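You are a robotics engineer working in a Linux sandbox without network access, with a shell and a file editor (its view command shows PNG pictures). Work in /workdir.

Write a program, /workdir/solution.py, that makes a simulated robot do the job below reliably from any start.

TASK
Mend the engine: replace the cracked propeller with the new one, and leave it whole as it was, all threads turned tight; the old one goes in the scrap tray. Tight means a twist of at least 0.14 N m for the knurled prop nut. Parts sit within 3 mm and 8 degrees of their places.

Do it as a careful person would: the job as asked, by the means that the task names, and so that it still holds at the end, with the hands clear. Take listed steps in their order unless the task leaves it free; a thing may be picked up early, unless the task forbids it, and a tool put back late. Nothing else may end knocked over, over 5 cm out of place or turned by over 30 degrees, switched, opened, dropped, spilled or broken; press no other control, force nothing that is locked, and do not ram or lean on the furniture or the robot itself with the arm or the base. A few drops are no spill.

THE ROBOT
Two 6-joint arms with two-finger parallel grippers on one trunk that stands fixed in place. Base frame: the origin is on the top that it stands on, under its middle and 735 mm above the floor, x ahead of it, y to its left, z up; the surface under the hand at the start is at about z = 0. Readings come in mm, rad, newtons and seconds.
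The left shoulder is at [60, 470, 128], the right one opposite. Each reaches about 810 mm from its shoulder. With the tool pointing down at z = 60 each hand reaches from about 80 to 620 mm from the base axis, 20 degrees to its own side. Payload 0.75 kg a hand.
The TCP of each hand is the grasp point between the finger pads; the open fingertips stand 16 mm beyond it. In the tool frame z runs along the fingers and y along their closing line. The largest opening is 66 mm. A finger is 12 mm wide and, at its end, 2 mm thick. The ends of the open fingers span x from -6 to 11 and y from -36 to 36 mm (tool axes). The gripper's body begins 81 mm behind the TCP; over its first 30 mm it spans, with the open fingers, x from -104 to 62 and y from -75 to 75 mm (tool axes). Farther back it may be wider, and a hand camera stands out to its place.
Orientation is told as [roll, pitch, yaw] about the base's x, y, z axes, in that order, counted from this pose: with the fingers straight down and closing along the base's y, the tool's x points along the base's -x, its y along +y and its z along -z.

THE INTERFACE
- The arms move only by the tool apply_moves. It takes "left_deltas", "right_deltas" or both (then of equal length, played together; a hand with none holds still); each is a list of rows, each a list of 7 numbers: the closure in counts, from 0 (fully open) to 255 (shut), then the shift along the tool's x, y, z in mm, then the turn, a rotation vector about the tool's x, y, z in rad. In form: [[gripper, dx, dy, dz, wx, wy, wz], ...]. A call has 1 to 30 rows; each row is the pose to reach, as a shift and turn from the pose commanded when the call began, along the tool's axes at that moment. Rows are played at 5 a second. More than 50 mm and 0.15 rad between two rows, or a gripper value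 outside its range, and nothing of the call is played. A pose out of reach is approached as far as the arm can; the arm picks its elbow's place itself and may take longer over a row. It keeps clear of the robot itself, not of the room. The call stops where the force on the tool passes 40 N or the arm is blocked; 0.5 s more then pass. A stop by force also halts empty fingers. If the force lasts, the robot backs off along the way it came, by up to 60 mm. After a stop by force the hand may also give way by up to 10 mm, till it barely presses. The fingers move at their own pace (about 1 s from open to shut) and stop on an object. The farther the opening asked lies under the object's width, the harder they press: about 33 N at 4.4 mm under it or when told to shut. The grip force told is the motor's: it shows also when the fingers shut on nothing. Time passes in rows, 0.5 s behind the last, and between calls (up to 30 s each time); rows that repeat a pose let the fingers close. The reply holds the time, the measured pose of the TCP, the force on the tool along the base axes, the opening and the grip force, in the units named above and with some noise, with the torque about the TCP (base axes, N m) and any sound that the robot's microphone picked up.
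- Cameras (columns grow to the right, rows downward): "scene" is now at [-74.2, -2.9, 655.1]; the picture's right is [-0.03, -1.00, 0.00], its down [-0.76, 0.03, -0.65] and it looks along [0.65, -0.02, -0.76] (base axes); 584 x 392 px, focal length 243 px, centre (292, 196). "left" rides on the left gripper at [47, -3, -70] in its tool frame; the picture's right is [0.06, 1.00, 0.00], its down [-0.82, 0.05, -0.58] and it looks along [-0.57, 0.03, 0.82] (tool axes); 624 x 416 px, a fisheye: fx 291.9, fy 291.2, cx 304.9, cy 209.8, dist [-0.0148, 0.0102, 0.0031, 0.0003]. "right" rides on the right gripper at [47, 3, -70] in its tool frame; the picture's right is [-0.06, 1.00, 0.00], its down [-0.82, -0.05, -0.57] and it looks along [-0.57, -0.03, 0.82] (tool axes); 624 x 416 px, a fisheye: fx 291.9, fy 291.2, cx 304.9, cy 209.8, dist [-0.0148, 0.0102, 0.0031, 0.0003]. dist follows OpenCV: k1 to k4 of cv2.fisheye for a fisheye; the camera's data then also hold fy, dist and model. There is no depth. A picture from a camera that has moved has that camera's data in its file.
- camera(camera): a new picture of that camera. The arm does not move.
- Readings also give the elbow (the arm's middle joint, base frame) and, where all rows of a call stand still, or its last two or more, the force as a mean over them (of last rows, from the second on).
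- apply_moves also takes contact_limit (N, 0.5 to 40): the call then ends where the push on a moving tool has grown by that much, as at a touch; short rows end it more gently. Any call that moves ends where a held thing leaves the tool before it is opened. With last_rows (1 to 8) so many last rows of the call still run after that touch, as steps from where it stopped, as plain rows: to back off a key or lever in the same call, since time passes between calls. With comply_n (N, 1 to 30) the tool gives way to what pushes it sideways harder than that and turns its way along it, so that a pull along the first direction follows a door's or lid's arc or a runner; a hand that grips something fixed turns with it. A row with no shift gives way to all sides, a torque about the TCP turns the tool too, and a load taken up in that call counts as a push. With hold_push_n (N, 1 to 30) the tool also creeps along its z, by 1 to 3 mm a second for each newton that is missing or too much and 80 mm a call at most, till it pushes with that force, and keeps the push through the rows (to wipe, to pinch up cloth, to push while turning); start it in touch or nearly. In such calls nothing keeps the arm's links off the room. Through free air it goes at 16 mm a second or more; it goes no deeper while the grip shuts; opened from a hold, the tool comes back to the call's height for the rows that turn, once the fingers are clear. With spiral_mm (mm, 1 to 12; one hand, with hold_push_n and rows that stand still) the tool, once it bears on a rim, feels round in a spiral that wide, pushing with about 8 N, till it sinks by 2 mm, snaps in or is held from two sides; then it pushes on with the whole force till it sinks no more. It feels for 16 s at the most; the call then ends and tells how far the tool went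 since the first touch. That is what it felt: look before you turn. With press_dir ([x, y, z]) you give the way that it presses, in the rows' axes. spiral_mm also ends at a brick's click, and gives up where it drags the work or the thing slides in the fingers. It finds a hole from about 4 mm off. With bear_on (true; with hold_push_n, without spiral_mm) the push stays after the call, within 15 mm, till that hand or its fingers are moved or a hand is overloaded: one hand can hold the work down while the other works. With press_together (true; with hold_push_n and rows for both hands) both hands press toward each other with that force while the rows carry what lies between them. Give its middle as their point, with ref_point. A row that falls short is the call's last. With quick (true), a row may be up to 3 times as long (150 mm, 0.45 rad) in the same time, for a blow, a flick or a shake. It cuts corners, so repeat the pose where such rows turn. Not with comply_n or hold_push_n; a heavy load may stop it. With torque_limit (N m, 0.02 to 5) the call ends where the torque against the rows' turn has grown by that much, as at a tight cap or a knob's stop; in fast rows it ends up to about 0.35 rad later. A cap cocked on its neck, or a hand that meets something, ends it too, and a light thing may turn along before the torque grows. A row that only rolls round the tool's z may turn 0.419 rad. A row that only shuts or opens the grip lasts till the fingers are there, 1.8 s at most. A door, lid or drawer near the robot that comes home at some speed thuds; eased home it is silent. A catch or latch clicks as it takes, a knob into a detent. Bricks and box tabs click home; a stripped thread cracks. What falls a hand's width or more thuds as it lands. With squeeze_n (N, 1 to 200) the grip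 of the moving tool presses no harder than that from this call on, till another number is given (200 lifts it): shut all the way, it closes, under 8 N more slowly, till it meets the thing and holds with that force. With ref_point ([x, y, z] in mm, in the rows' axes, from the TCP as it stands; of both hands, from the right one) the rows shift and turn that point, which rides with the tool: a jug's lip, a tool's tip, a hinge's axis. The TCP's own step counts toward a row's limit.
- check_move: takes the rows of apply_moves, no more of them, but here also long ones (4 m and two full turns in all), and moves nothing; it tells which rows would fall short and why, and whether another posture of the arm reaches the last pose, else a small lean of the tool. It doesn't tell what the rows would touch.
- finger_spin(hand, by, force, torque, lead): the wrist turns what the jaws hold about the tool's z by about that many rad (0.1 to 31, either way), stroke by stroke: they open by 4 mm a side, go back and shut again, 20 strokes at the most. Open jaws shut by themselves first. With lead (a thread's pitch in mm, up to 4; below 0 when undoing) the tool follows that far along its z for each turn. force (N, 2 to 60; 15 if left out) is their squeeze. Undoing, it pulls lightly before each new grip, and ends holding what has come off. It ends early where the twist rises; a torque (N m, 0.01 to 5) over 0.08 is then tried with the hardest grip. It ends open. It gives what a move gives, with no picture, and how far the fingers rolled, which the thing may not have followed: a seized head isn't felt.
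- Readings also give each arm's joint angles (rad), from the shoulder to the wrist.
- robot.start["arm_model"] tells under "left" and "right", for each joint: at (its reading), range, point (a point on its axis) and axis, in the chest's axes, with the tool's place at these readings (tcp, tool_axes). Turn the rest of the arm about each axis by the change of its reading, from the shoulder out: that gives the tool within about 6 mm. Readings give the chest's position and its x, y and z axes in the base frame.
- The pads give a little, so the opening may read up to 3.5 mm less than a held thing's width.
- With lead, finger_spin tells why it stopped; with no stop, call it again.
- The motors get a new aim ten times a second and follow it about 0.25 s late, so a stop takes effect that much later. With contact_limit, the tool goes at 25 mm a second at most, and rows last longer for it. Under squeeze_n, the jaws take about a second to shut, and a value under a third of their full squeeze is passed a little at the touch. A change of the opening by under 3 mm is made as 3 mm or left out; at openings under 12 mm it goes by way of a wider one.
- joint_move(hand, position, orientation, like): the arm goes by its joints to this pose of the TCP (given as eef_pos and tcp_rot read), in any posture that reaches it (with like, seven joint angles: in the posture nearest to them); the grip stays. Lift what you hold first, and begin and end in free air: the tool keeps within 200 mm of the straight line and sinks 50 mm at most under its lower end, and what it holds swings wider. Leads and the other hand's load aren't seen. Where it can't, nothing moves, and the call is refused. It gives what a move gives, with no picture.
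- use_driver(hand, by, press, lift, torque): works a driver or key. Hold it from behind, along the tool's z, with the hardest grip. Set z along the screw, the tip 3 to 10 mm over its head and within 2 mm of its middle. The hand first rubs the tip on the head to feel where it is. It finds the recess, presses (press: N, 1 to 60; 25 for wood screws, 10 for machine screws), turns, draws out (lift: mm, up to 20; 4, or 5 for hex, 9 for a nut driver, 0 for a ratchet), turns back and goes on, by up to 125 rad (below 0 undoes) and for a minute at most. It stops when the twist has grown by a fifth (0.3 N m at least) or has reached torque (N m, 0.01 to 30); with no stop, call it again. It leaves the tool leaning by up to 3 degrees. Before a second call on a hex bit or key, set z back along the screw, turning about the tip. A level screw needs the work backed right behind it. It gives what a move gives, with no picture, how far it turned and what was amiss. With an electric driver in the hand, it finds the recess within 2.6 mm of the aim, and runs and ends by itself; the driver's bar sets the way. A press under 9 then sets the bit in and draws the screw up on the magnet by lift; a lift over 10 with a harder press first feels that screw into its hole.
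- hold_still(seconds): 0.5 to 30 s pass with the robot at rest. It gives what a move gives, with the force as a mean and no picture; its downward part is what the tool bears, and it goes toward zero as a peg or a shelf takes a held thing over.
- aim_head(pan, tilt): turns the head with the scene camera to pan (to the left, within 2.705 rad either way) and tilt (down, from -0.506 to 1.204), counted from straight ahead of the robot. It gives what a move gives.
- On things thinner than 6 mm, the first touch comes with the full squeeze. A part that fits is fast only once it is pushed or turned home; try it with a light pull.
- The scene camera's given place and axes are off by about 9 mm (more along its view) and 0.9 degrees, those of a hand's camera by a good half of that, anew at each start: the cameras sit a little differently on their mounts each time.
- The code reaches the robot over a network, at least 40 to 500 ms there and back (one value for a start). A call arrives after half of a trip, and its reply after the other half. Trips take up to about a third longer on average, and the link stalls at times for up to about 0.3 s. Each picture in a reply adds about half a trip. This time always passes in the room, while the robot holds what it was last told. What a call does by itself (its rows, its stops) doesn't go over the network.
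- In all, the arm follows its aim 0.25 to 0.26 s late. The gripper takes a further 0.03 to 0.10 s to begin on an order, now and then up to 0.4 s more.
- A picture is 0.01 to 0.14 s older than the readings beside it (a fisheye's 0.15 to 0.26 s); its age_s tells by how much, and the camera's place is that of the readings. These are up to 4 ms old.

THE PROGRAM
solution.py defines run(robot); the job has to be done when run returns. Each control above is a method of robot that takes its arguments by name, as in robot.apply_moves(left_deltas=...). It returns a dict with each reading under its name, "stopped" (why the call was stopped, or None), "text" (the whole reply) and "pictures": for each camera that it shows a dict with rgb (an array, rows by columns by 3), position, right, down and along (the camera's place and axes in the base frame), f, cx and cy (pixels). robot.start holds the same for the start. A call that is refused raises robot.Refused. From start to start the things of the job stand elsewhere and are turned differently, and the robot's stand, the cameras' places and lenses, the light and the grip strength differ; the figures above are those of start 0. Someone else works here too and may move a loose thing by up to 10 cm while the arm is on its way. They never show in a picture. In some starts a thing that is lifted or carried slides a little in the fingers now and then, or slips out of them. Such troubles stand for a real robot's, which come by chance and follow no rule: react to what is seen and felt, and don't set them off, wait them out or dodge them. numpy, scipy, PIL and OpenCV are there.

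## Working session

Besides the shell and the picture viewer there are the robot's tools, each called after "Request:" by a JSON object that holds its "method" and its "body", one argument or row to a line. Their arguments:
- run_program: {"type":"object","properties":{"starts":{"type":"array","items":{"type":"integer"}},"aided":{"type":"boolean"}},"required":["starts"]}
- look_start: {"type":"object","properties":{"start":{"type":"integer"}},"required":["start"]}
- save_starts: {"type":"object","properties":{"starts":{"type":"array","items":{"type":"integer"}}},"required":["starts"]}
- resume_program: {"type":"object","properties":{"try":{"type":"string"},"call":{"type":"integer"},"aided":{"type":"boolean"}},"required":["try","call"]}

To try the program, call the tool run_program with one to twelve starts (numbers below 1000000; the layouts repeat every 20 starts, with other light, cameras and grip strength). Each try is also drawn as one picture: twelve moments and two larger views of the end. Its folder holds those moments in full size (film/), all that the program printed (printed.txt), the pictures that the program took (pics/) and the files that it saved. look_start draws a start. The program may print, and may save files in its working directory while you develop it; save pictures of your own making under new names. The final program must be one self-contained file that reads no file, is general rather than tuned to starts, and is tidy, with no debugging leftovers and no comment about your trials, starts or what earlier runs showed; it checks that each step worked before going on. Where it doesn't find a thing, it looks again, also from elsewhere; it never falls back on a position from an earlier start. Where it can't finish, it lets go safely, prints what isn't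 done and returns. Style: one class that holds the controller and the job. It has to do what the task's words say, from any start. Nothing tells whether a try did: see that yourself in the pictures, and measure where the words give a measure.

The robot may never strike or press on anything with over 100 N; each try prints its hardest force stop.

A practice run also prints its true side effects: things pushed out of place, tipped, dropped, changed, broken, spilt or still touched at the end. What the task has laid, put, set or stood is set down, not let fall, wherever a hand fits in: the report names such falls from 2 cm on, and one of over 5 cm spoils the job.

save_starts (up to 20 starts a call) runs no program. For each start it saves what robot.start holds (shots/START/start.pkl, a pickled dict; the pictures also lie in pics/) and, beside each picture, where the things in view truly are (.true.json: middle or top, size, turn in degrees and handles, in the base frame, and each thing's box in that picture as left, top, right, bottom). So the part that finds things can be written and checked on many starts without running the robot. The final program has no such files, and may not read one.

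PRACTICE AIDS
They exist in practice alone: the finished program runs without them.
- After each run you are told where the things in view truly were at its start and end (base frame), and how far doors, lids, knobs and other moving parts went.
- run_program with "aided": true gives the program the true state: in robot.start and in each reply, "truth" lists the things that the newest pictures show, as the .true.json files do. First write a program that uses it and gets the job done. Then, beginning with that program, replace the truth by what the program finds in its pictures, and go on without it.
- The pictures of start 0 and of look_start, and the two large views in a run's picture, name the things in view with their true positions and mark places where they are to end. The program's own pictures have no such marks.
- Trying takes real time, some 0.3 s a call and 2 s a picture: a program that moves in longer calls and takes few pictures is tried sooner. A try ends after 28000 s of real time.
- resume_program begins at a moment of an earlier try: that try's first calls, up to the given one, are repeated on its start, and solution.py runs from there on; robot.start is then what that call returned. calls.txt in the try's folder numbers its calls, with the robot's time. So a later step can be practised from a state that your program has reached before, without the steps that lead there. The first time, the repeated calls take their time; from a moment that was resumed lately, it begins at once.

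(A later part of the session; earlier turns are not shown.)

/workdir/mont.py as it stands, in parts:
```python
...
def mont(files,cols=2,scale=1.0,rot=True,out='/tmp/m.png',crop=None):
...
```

View /tmp/m.png

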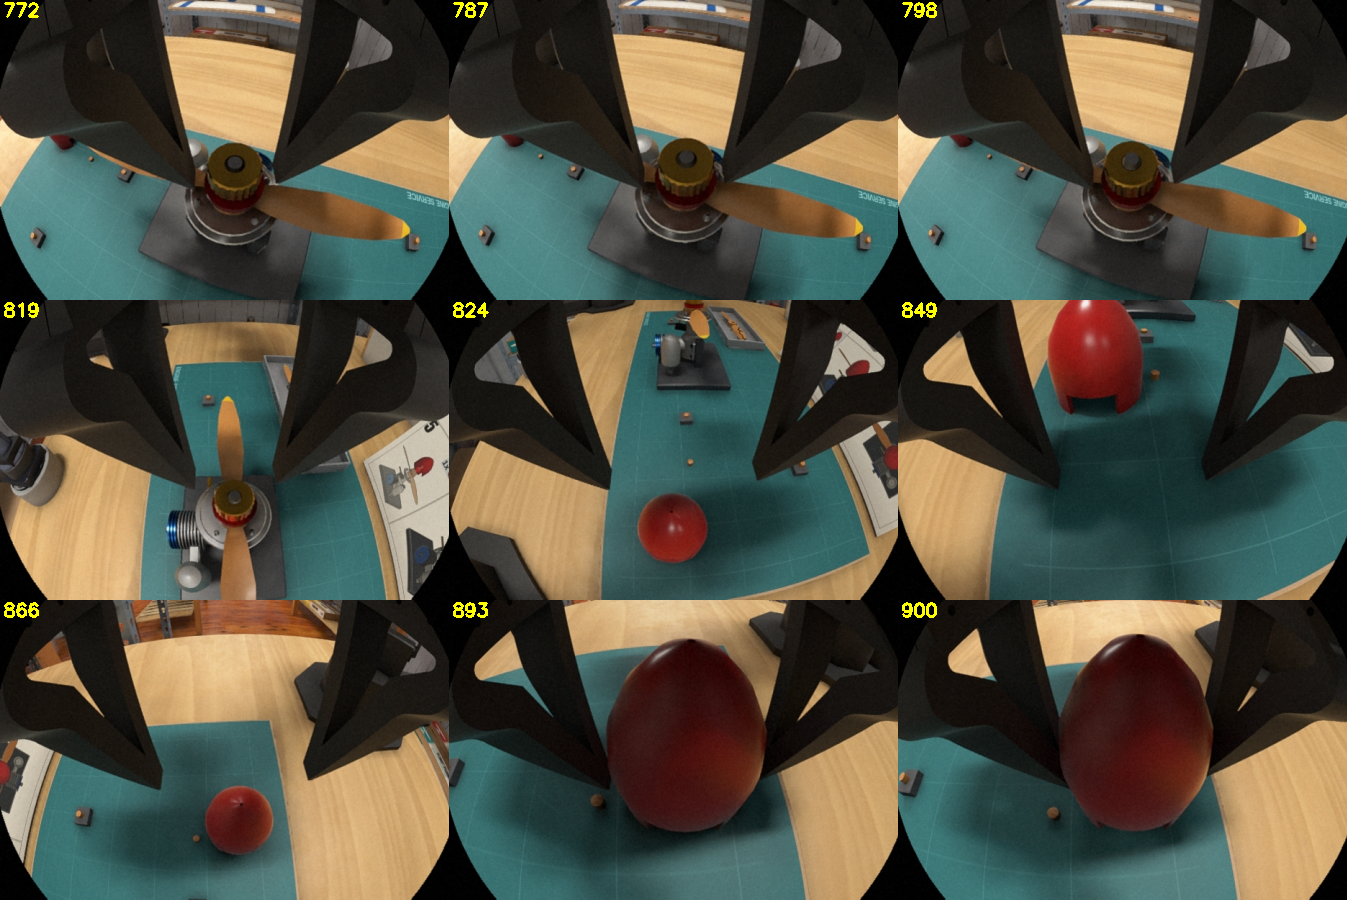

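Request:
{"method": "run_program", "body": {
  "starts": [424,425,426,427,428,429,430,431,432,433,434,435]
}}

```text
start 424: the program ran to its end; ended at 1170 s after 833 calls; force stops 0; side effects: none; picture: runs/069_start424/film.png
truly, at the start (base frame, mm): engine stand middle [328.0, -20.0, 77.0], turned -90.0 degrees; new propeller middle [440.0, -240.0, 26.0], turned -90.0 degrees; spinner cone middle [330.0, -20.0, 140.0], turned -90.0 degrees; cracked propeller middle [330.0, -20.0, 115.0], turned -90.0 degrees; scrap tray top [460.0, 185.0, 16.0], turned -90.0 degrees; teal project board middle [370.0, -20.0, 14.0], turned -90.0 degrees; scrap tray middle [460.0, 185.0, 23.0], turned -90.0 degrees; engine leaflet middle [643.0, -20.0, 133.0], turned -90.0 degrees
truly, at the end (base frame, mm): engine stand middle [326.0, -25.0, 77.0], turned -91.0 degrees; new propeller middle [328.0, -25.0, 115.0], turned -91.0 degrees; spinner cone middle [328.0, -25.0, 140.0], turned -90.0 degrees; cracked propeller middle [457.0, 186.0, 22.0], turned -88.0 degrees; scrap tray top [453.0, 187.0, 16.0], turned -90.0 degrees; scrap tray middle [453.0, 187.0, 23.0], turned -90.0 degrees; teal project board middle [370.0, -20.0, 14.0], turned -90.0 degrees; engine leaflet middle [643.0, -20.0, 133.0], turned -90.0 degrees
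Trying again: the prop nut slipped out of the fingers
The engine is mended.

start 425: the program ran to its end; ended at 1168 s after 780 calls; force stops 0; side effects: none; picture: runs/069_start425/film.png
truly, at the start (base frame, mm): engine stand middle [328.0, -20.0, 77.0], turned -90.0 degrees; new propeller middle [440.0, -240.0, 26.0], turned -90.0 degrees; spinner cone middle [330.0, -20.0, 140.0], turned -90.0 degrees; cracked propeller middle [330.0, -20.0, 115.0], turned -90.0 degrees; scrap tray top [460.0, 185.0, 16.0], turned -90.0 degrees; scrap tray middle [460.0, 185.0, 23.0], turned -90.0 degrees; teal project board middle [370.0, -20.0, 14.0], turned -90.0 degrees; engine leaflet middle [639.0, -38.0, 133.0], turned -91.0 degrees
truly, at the end (base frame, mm): engine stand middle [326.0, -25.0, 77.0], turned -91.0 degrees; new propeller middle [328.0, -25.0, 115.0], turned -90.0 degrees; spinner cone middle [328.0, -25.0, 140.0], turned -90.0 degrees; cracked propeller middle [458.0, 186.0, 22.0], turned -90.0 degrees; scrap tray top [454.0, 187.0, 16.0], turned -90.0 degrees; scrap tray middle [454.0, 187.0, 23.0], turned -90.0 degrees; teal project board middle [370.0, -20.0, 14.0], turned -90.0 degrees; engine leaflet middle [639.0, -38.0, 133.0], turned -91.0 degrees
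The engine is mended.

start 426: the program ran to its end; ended at 1027 s after 796 calls; force stops 0; side effects: none; picture: runs/069_start426/film.png
truly, at the start (base frame, mm): engine stand middle [328.0, -20.0, 77.0], turned -90.0 degrees; new propeller middle [440.0, -240.0, 26.0], turned -90.0 degrees; spinner cone middle [330.0, -20.0, 140.0], turned -90.0 degrees; cracked propeller middle [330.0, -20.0, 115.0], turned -90.0 degrees; scrap tray top [460.0, 185.0, 16.0], turned -90.0 degrees; teal project board middle [370.0, -20.0, 14.0], turned -90.0 degrees; scrap tray middle [460.0, 185.0, 23.0], turned -90.0 degrees; engine leaflet middle [643.0, -20.0, 133.0], turned -90.0 degrees
truly, at the end (base frame, mm): engine stand middle [325.0, -30.0, 77.0], turned -92.0 degrees; new propeller middle [327.0, -30.0, 115.0], turned -91.0 degrees; spinner cone middle [327.0, -30.0, 140.0], turned -92.0 degrees; cracked propeller middle [460.0, 185.0, 22.0], turned -89.0 degrees; scrap tray top [460.0, 185.0, 16.0], turned -89.0 degrees; scrap tray middle [460.0, 185.0, 23.0], turned -89.0 degrees; teal project board middle [370.0, -20.0, 14.0], turned -90.0 degrees; engine leaflet middle [643.0, -20.0, 133.0], turned -90.0 degrees
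The engine is mended.

start 427: the program ran to its end; ended at 1119 s after 806 calls; force stops 0; side effects: none; picture: runs/069_start427/film.png
truly, at the start (base frame, mm): engine stand middle [328.0, -19.0, 77.0], turned -91.0 degrees; new propeller middle [437.0, -241.0, 26.0], turned -91.0 degrees; spinner cone middle [330.0, -19.0, 140.0], turned -91.0 degrees; cracked propeller middle [330.0, -19.0, 115.0], turned -91.0 degrees; scrap tray top [464.0, 184.0, 16.0], turned -91.0 degrees; scrap tray middle [464.0, 184.0, 23.0], turned -91.0 degrees; teal project board middle [370.0, -20.0, 14.0], turned -91.0 degrees; engine leaflet middle [643.0, -20.0, 133.0], turned -90.0 degrees
truly, at the end (base frame, mm): engine stand middle [325.0, -24.0, 77.0], turned -92.0 degrees; new propeller middle [327.0, -25.0, 115.0], turned -91.0 degrees; spinner cone middle [327.0, -24.0, 140.0], turned -92.0 degrees; cracked propeller middle [463.0, 184.0, 22.0], turned -90.0 degrees; scrap tray top [461.0, 185.0, 16.0], turned -91.0 degrees; scrap tray middle [461.0, 185.0, 23.0], turned -91.0 degrees; teal project board middle [370.0, -20.0, 14.0], turned -91.0 degrees; engine leaflet middle [643.0, -20.0, 133.0], turned -90.0 degrees
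The engine is mended.

start 428: the program ran to its end; ended at 1154 s after 808 calls; force stops 0; side effects: none; picture: runs/069_start428/film.png
truly, at the start (base frame, mm): engine stand middle [329.0, -30.0, 77.0], turned -89.0 degrees; new propeller middle [445.0, -248.0, 26.0], turned -89.0 degrees; spinner cone middle [331.0, -30.0, 140.0], turned -89.0 degrees; cracked propeller middle [331.0, -30.0, 115.0], turned -89.0 degrees; scrap tray top [456.0, 177.0, 16.0], turned -89.0 degrees; teal project board middle [371.0, -29.0, 14.0], turned -89.0 degrees; scrap tray middle [456.0, 177.0, 23.0], turned -89.0 degrees; engine leaflet middle [643.0, -10.0, 133.0], turned -91.0 degrees
truly, at the end (base frame, mm): engine stand middle [327.0, -36.0, 77.0], turned -90.0 degrees; new propeller middle [329.0, -37.0, 115.0], turned -90.0 degrees; spinner cone middle [329.0, -36.0, 140.0], turned -89.0 degrees; cracked propeller middle [459.0, 177.0, 22.0], turned -88.0 degrees; scrap tray top [458.0, 178.0, 16.0], turned -89.0 degrees; scrap tray middle [458.0, 178.0, 23.0], turned -89.0 degrees; teal project board middle [371.0, -29.0, 14.0], turned -89.0 degrees; engine leaflet middle [643.0, -10.0, 133.0], turned -91.0 degrees
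The engine is mended.

start 429: the program ran to its end; ended at 1013 s after 762 calls; force stops 0; side effects: none; picture: runs/069_start429/film.png
truly, at the start (base frame, mm): engine stand middle [329.0, -20.0, 77.0], turned -89.0 degrees; new propeller middle [445.0, -238.0, 26.0], turned -89.0 degrees; spinner cone middle [331.0, -20.0, 140.0], turned -89.0 degrees; cracked propeller middle [331.0, -20.0, 115.0], turned -89.0 degrees; scrap tray top [457.0, 187.0, 16.0], turned -89.0 degrees; teal project board middle [371.0, -20.0, 14.0], turned -89.0 degrees; scrap tray middle [457.0, 187.0, 23.0], turned -89.0 degrees; engine leaflet middle [643.0, -20.0, 133.0], turned -90.0 degrees
truly, at the end (base frame, mm): engine stand middle [326.0, -24.0, 77.0], turned -89.0 degrees; new propeller middle [328.0, -24.0, 115.0], turned -88.0 degrees; spinner cone middle [328.0, -24.0, 140.0], turned -88.0 degrees; cracked propeller middle [458.0, 187.0, 22.0], turned -88.0 degrees; scrap tray top [457.0, 187.0, 16.0], turned -89.0 degrees; scrap tray middle [457.0, 187.0, 23.0], turned -89.0 degrees; teal project board middle [371.0, -20.0, 14.0], turned -89.0 degrees; engine leaflet middle [643.0, -20.0, 133.0], turned -90.0 degrees
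The engine is mended.

start 430: the program ran to its end; ended at 1055 s after 802 calls; force stops 0; side effects: none; picture: runs/069_start430/film.png
truly, at the start (base frame, mm): engine stand middle [328.0, -20.0, 77.0], turned -90.0 degrees; new propeller middle [440.0, -240.0, 26.0], turned -90.0 degrees; spinner cone middle [330.0, -20.0, 140.0], turned -90.0 degrees; cracked propeller middle [330.0, -20.0, 115.0], turned -90.0 degrees; scrap tray top [460.0, 185.0, 16.0], turned -90.0 degrees; teal project board middle [370.0, -20.0, 14.0], turned -90.0 degrees; scrap tray middle [460.0, 185.0, 23.0], turned -90.0 degrees; engine leaflet middle [638.0, -37.0, 133.0], turned -91.0 degrees
truly, at the end (base frame, mm): engine stand middle [324.0, -24.0, 77.0], turned -90.0 degrees; new propeller middle [326.0, -24.0, 115.0], turned -90.0 degrees; spinner cone middle [326.0, -24.0, 140.0], turned -90.0 degrees; cracked propeller middle [460.0, 184.0, 22.0], turned -90.0 degrees; scrap tray top [459.0, 185.0, 16.0], turned -90.0 degrees; scrap tray middle [459.0, 185.0, 23.0], turned -90.0 degrees; teal project board middle [370.0, -20.0, 14.0], turned -90.0 degrees; engine leaflet middle [638.0, -37.0, 133.0], turned -91.0 degrees; drone prop middle [296.0, 709.0, 219.0], turned -7.0 degrees
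The engine is mended.

start 431: the program ran to its end; ended at 983 s after 786 calls; force stops 0; side effects: none; picture: runs/069_start431/film.png
truly, at the start (base frame, mm): engine stand middle [328.0, -70.0, 77.0], turned -90.0 degrees; new propeller middle [440.0, -290.0, 26.0], turned -90.0 degrees; spinner cone middle [330.0, -70.0, 140.0], turned -90.0 degrees; cracked propeller middle [330.0, -70.0, 115.0], turned -90.0 degrees; scrap tray top [460.0, 135.0, 16.0], turned -90.0 degrees; teal project board middle [370.0, -70.0, 14.0], turned -90.0 degrees; scrap tray middle [460.0, 135.0, 23.0], turned -90.0 degrees; engine leaflet middle [638.0, -63.0, 133.0], turned -91.0 degrees
truly, at the end (base frame, mm): engine stand middle [324.0, -76.0, 77.0], turned -90.0 degrees; new propeller middle [326.0, -76.0, 115.0], turned -90.0 degrees; spinner cone middle [326.0, -76.0, 140.0], turned -90.0 degrees; cracked propeller middle [460.0, 136.0, 22.0], turned -90.0 degrees; scrap tray top [457.0, 136.0, 16.0], turned -90.0 degrees; scrap tray middle [457.0, 136.0, 23.0], turned -90.0 degrees; teal project board middle [370.0, -70.0, 14.0], turned -90.0 degrees; engine leaflet middle [638.0, -63.0, 133.0], turned -91.0 degrees
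The engine is mended.

start 432: the program ran to its end; ended at 1067 s after 807 calls; force stops 0; side effects: none; picture: runs/069_start432/film.png
truly, at the start (base frame, mm): engine stand middle [282.0, -81.0, 77.0], turned -89.0 degrees; new propeller middle [397.0, -300.0, 26.0], turned -89.0 degrees; spinner cone middle [284.0, -81.0, 140.0], turned -89.0 degrees; cracked propeller middle [284.0, -81.0, 115.0], turned -89.0 degrees; scrap tray top [412.0, 125.0, 16.0], turned -89.0 degrees; carbon arm middle [491.0, 635.0, 218.0], turned 4.0 degrees; drone prop middle [360.0, 664.0, 219.0], turned 1.0 degrees; teal project board middle [324.0, -81.0, 14.0], turned -89.0 degrees; engine leaflet middle [593.0, -70.0, 133.0], turned -90.0 degrees; scrap tray middle [412.0, 125.0, 23.0], turned -89.0 degrees
truly, at the end (base frame, mm): engine stand middle [281.0, -84.0, 77.0], turned -90.0 degrees; new propeller middle [284.0, -84.0, 115.0], turned -90.0 degrees; spinner cone middle [283.0, -84.0, 140.0], turned -90.0 degrees; cracked propeller middle [410.0, 124.0, 22.0], turned -89.0 degrees; scrap tray top [407.0, 127.0, 16.0], turned -89.0 degrees; scrap tray middle [407.0, 127.0, 23.0], turned -89.0 degrees; teal project board middle [324.0, -81.0, 14.0], turned -89.0 degrees; engine leaflet middle [593.0, -70.0, 133.0], turned -90.0 degrees
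The engine is mended.

start 433: the program ran to its end; ended at 998 s after 763 calls; force stops 0; side effects: none; picture: runs/069_start433/film.png
truly, at the start (base frame, mm): engine stand middle [328.0, -20.0, 77.0], turned -90.0 degrees; new propeller middle [440.0, -240.0, 26.0], turned -90.0 degrees; spinner cone middle [330.0, -20.0, 140.0], turned -90.0 degrees; cracked propeller middle [330.0, -20.0, 115.0], turned -90.0 degrees; scrap tray top [460.0, 185.0, 16.0], turned -90.0 degrees; teal project board middle [370.0, -20.0, 14.0], turned -90.0 degrees; scrap tray middle [460.0, 185.0, 23.0], turned -90.0 degrees; engine leaflet middle [641.0, -10.0, 133.0], turned -89.0 degrees
truly, at the end (base frame, mm): engine stand middle [325.0, -24.0, 77.0], turned -90.0 degrees; new propeller middle [327.0, -25.0, 115.0], turned -89.0 degrees; spinner cone middle [327.0, -24.0, 140.0], turned -90.0 degrees; cracked propeller middle [457.0, 185.0, 22.0], turned -89.0 degrees; scrap tray top [454.0, 187.0, 16.0], turned -90.0 degrees; scrap tray middle [454.0, 187.0, 23.0], turned -90.0 degrees; teal project board middle [370.0, -20.0, 14.0], turned -90.0 degrees; engine leaflet middle [641.0, -10.0, 133.0], turned -89.0 degrees
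The engine is mended.

start 434: the program ran to its end; ended at 1213 s after 788 calls; force stops 0; side effects: none; picture: runs/069_start434/film.png
truly, at the start (base frame, mm): engine stand middle [328.0, -20.0, 77.0], turned -90.0 degrees; new propeller middle [440.0, -240.0, 26.0], turned -90.0 degrees; spinner cone middle [330.0, -20.0, 140.0], turned -90.0 degrees; cracked propeller middle [330.0, -20.0, 115.0], turned -90.0 degrees; scrap tray top [460.0, 185.0, 16.0], turned -90.0 degrees; teal project board middle [370.0, -20.0, 14.0], turned -90.0 degrees; scrap tray middle [460.0, 185.0, 23.0], turned -90.0 degrees; engine leaflet middle [635.0, -2.0, 133.0], turned -90.0 degrees
truly, at the end (base frame, mm): engine stand middle [323.0, -26.0, 77.0], turned -91.0 degrees; new propeller middle [325.0, -26.0, 115.0], turned -90.0 degrees; spinner cone middle [325.0, -26.0, 140.0], turned -90.0 degrees; cracked propeller middle [459.0, 186.0, 22.0], turned -88.0 degrees; scrap tray top [454.0, 186.0, 16.0], turned -89.0 degrees; scrap tray middle [454.0, 186.0, 23.0], turned -89.0 degrees; teal project board middle [370.0, -20.0, 14.0], turned -90.0 degrees; engine leaflet middle [635.0, -2.0, 133.0], turned -90.0 degrees
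The engine is mended.

start 435: the program ran to its end; ended at 1397 s after 821 calls; force stops 0; side effects: none; picture: runs/069_start435/film.png
truly, at the start (base frame, mm): engine stand middle [328.0, -70.0, 77.0], turned -90.0 degrees; new propeller middle [440.0, -290.0, 26.0], turned -90.0 degrees; spinner cone middle [330.0, -70.0, 140.0], turned -90.0 degrees; cracked propeller middle [330.0, -70.0, 115.0], turned -90.0 degrees; scrap tray top [460.0, 135.0, 16.0], turned -90.0 degrees; drone prop middle [296.0, 659.0, 219.0], turned -7.0 degrees; drone prop middle [410.0, 664.0, 219.0], turned 1.0 degrees; carbon arm middle [541.0, 635.0, 218.0], turned 4.0 degrees; racing drone middle [108.0, 731.0, 229.0], turned -2.0 degrees; teal project board middle [370.0, -70.0, 14.0], turned -90.0 degrees
truly, at the end (base frame, mm): engine stand middle [326.0, -74.0, 77.0], turned -90.0 degrees; new propeller middle [329.0, -74.0, 115.0], turned -90.0 degrees; spinner cone middle [328.0, -74.0, 140.0], turned -91.0 degrees; cracked propeller middle [462.0, 135.0, 22.0], turned -89.0 degrees; scrap tray top [461.0, 136.0, 16.0], turned -90.0 degrees; scrap tray middle [461.0, 136.0, 23.0], turned -90.0 degrees; teal project board middle [370.0, -70.0, 14.0], turned -90.0 degrees; engine leaflet middle [640.0, -34.0, 133.0], turned -92.0 degrees; drone prop middle [296.0, 659.0, 219.0], turned -7.0 degrees
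The engine is mended.
```

```bash
cd /workdir && cmp solution.py core.py && cmp solution.py runs/069_start435/solution.py && cmp solution.py runs/068_start412/solution.py && echo "same file in both batches"
grep -n -E "open\(|pickle|truth|import " solution.py
for d in runs/068_start4* runs/069_start4*; do echo -n "$(basename $d): "; tr '\n' '|' < $d/printed.txt; echo; done
python3 - <<'E'
import cv2, glob
from mont import mont
ims=[]
for d in sorted(glob.glob('runs/068_start4*')+glob.glob('runs/069_start4*')):
    im=cv2.imread(sorted(glob.glob(d+'/film/*.png'))[-1])
    h,w=im.shape[:2]
    im=cv2.resize(im[int(.25*h):int(.78*h),int(.22*w):int(.85*w)],(340,192),interpolation=cv2.INTER_AREA)
    cv2.putText(im,d[-3:],(3,16),0,0.6,(0,255,255),2); ims.append(im)
mont(ims,4)
E
```

```text
same file in both batches
7:from contextlib import contextmanager
8:from itertools import product
9:from types import SimpleNamespace as Record
11:import cv2
12:import numpy as np
13:from scipy.spatial.transform import Rotation
068_start412: The engine is mended.|
068_start413: The engine is mended.|
068_start414: The engine is mended.|
068_start415: The engine is mended.|
068_start416: The engine is mended.|
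068_start417: The engine is mended.|
068_start418: Trying again: the washer slipped out of the fingers|The engine is mended.|
068_start419: The engine is mended.|
068_start420: The engine is mended.|
068_start421: The engine is mended.|
068_start422: Trying again: the spinner cone has been moved|The engine is mended.|
068_start423: The engine is mended.|
069_start424: Trying again: the prop nut slipped out of the fingers|The engine is mended.|
069_start425: The engine is mended.|
069_start426: The engine is mended.|
069_start427: The engine is mended.|
069_start428: The engine is mended.|
069_start429: The engine is mended.|
069_start430: The engine is mended.|
069_start431: The engine is mended.|
069_start432: The engine is mended.|
069_start433: The engine is mended.|
069_start434: The engine is mended.|
069_start435: The engine is mended.|
```

View /tmp/m.png

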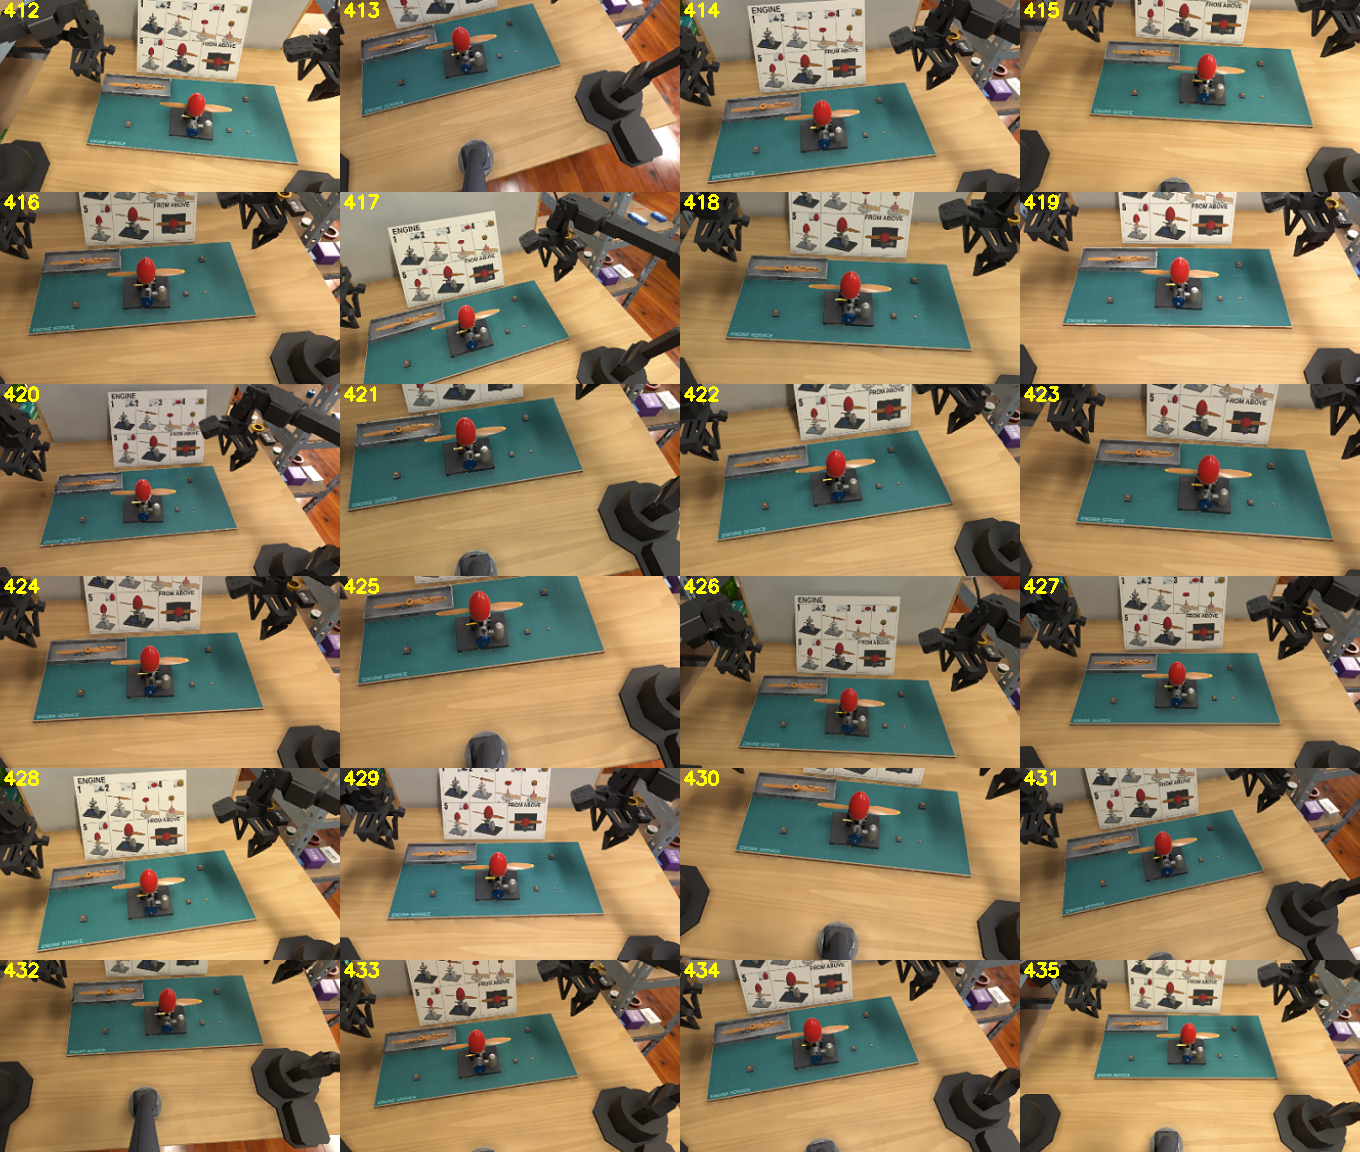

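View /workdir/runs/069_start424/film.png

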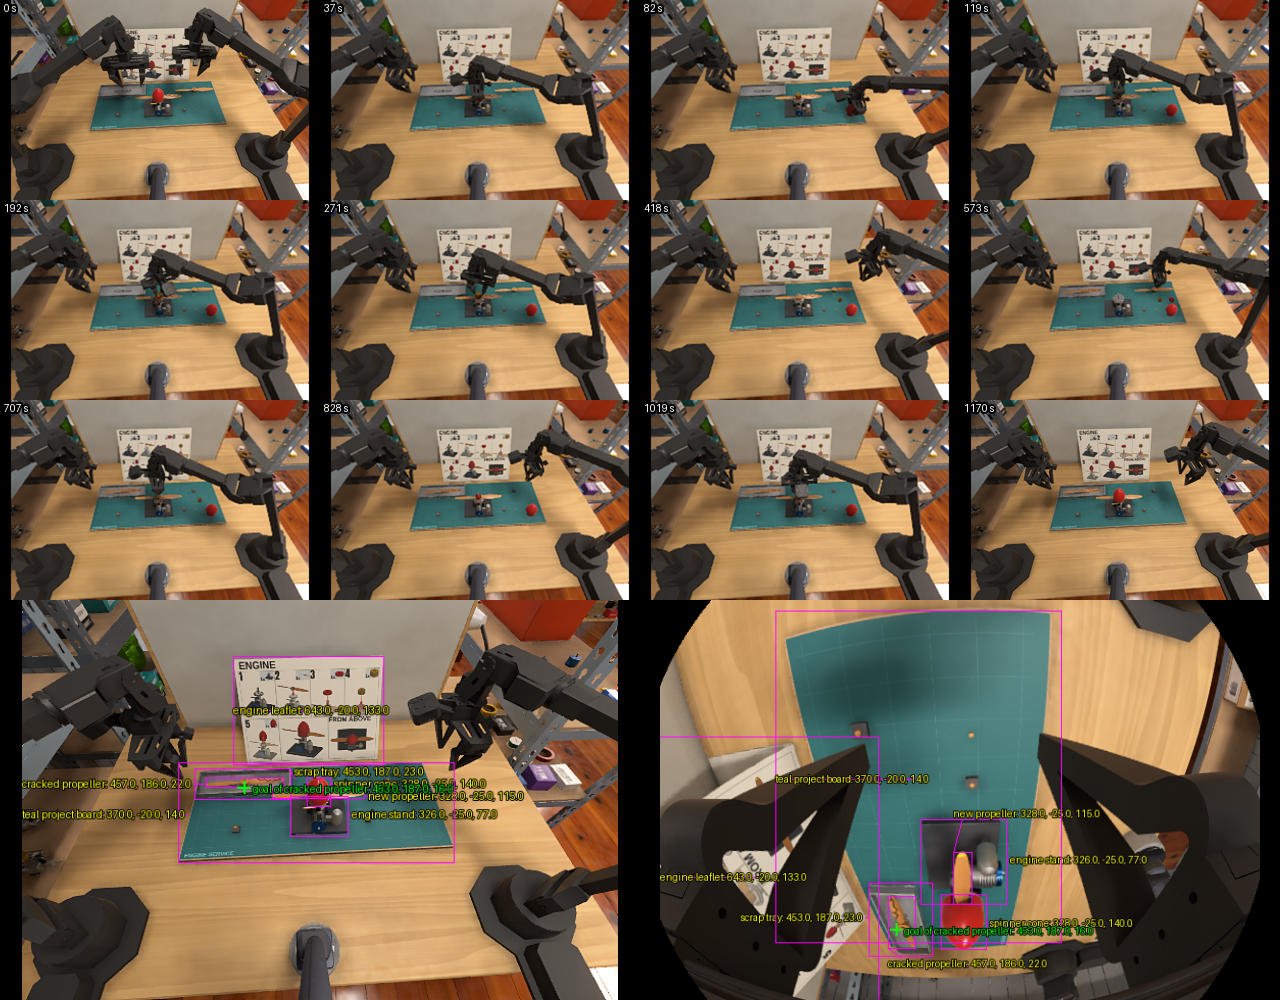

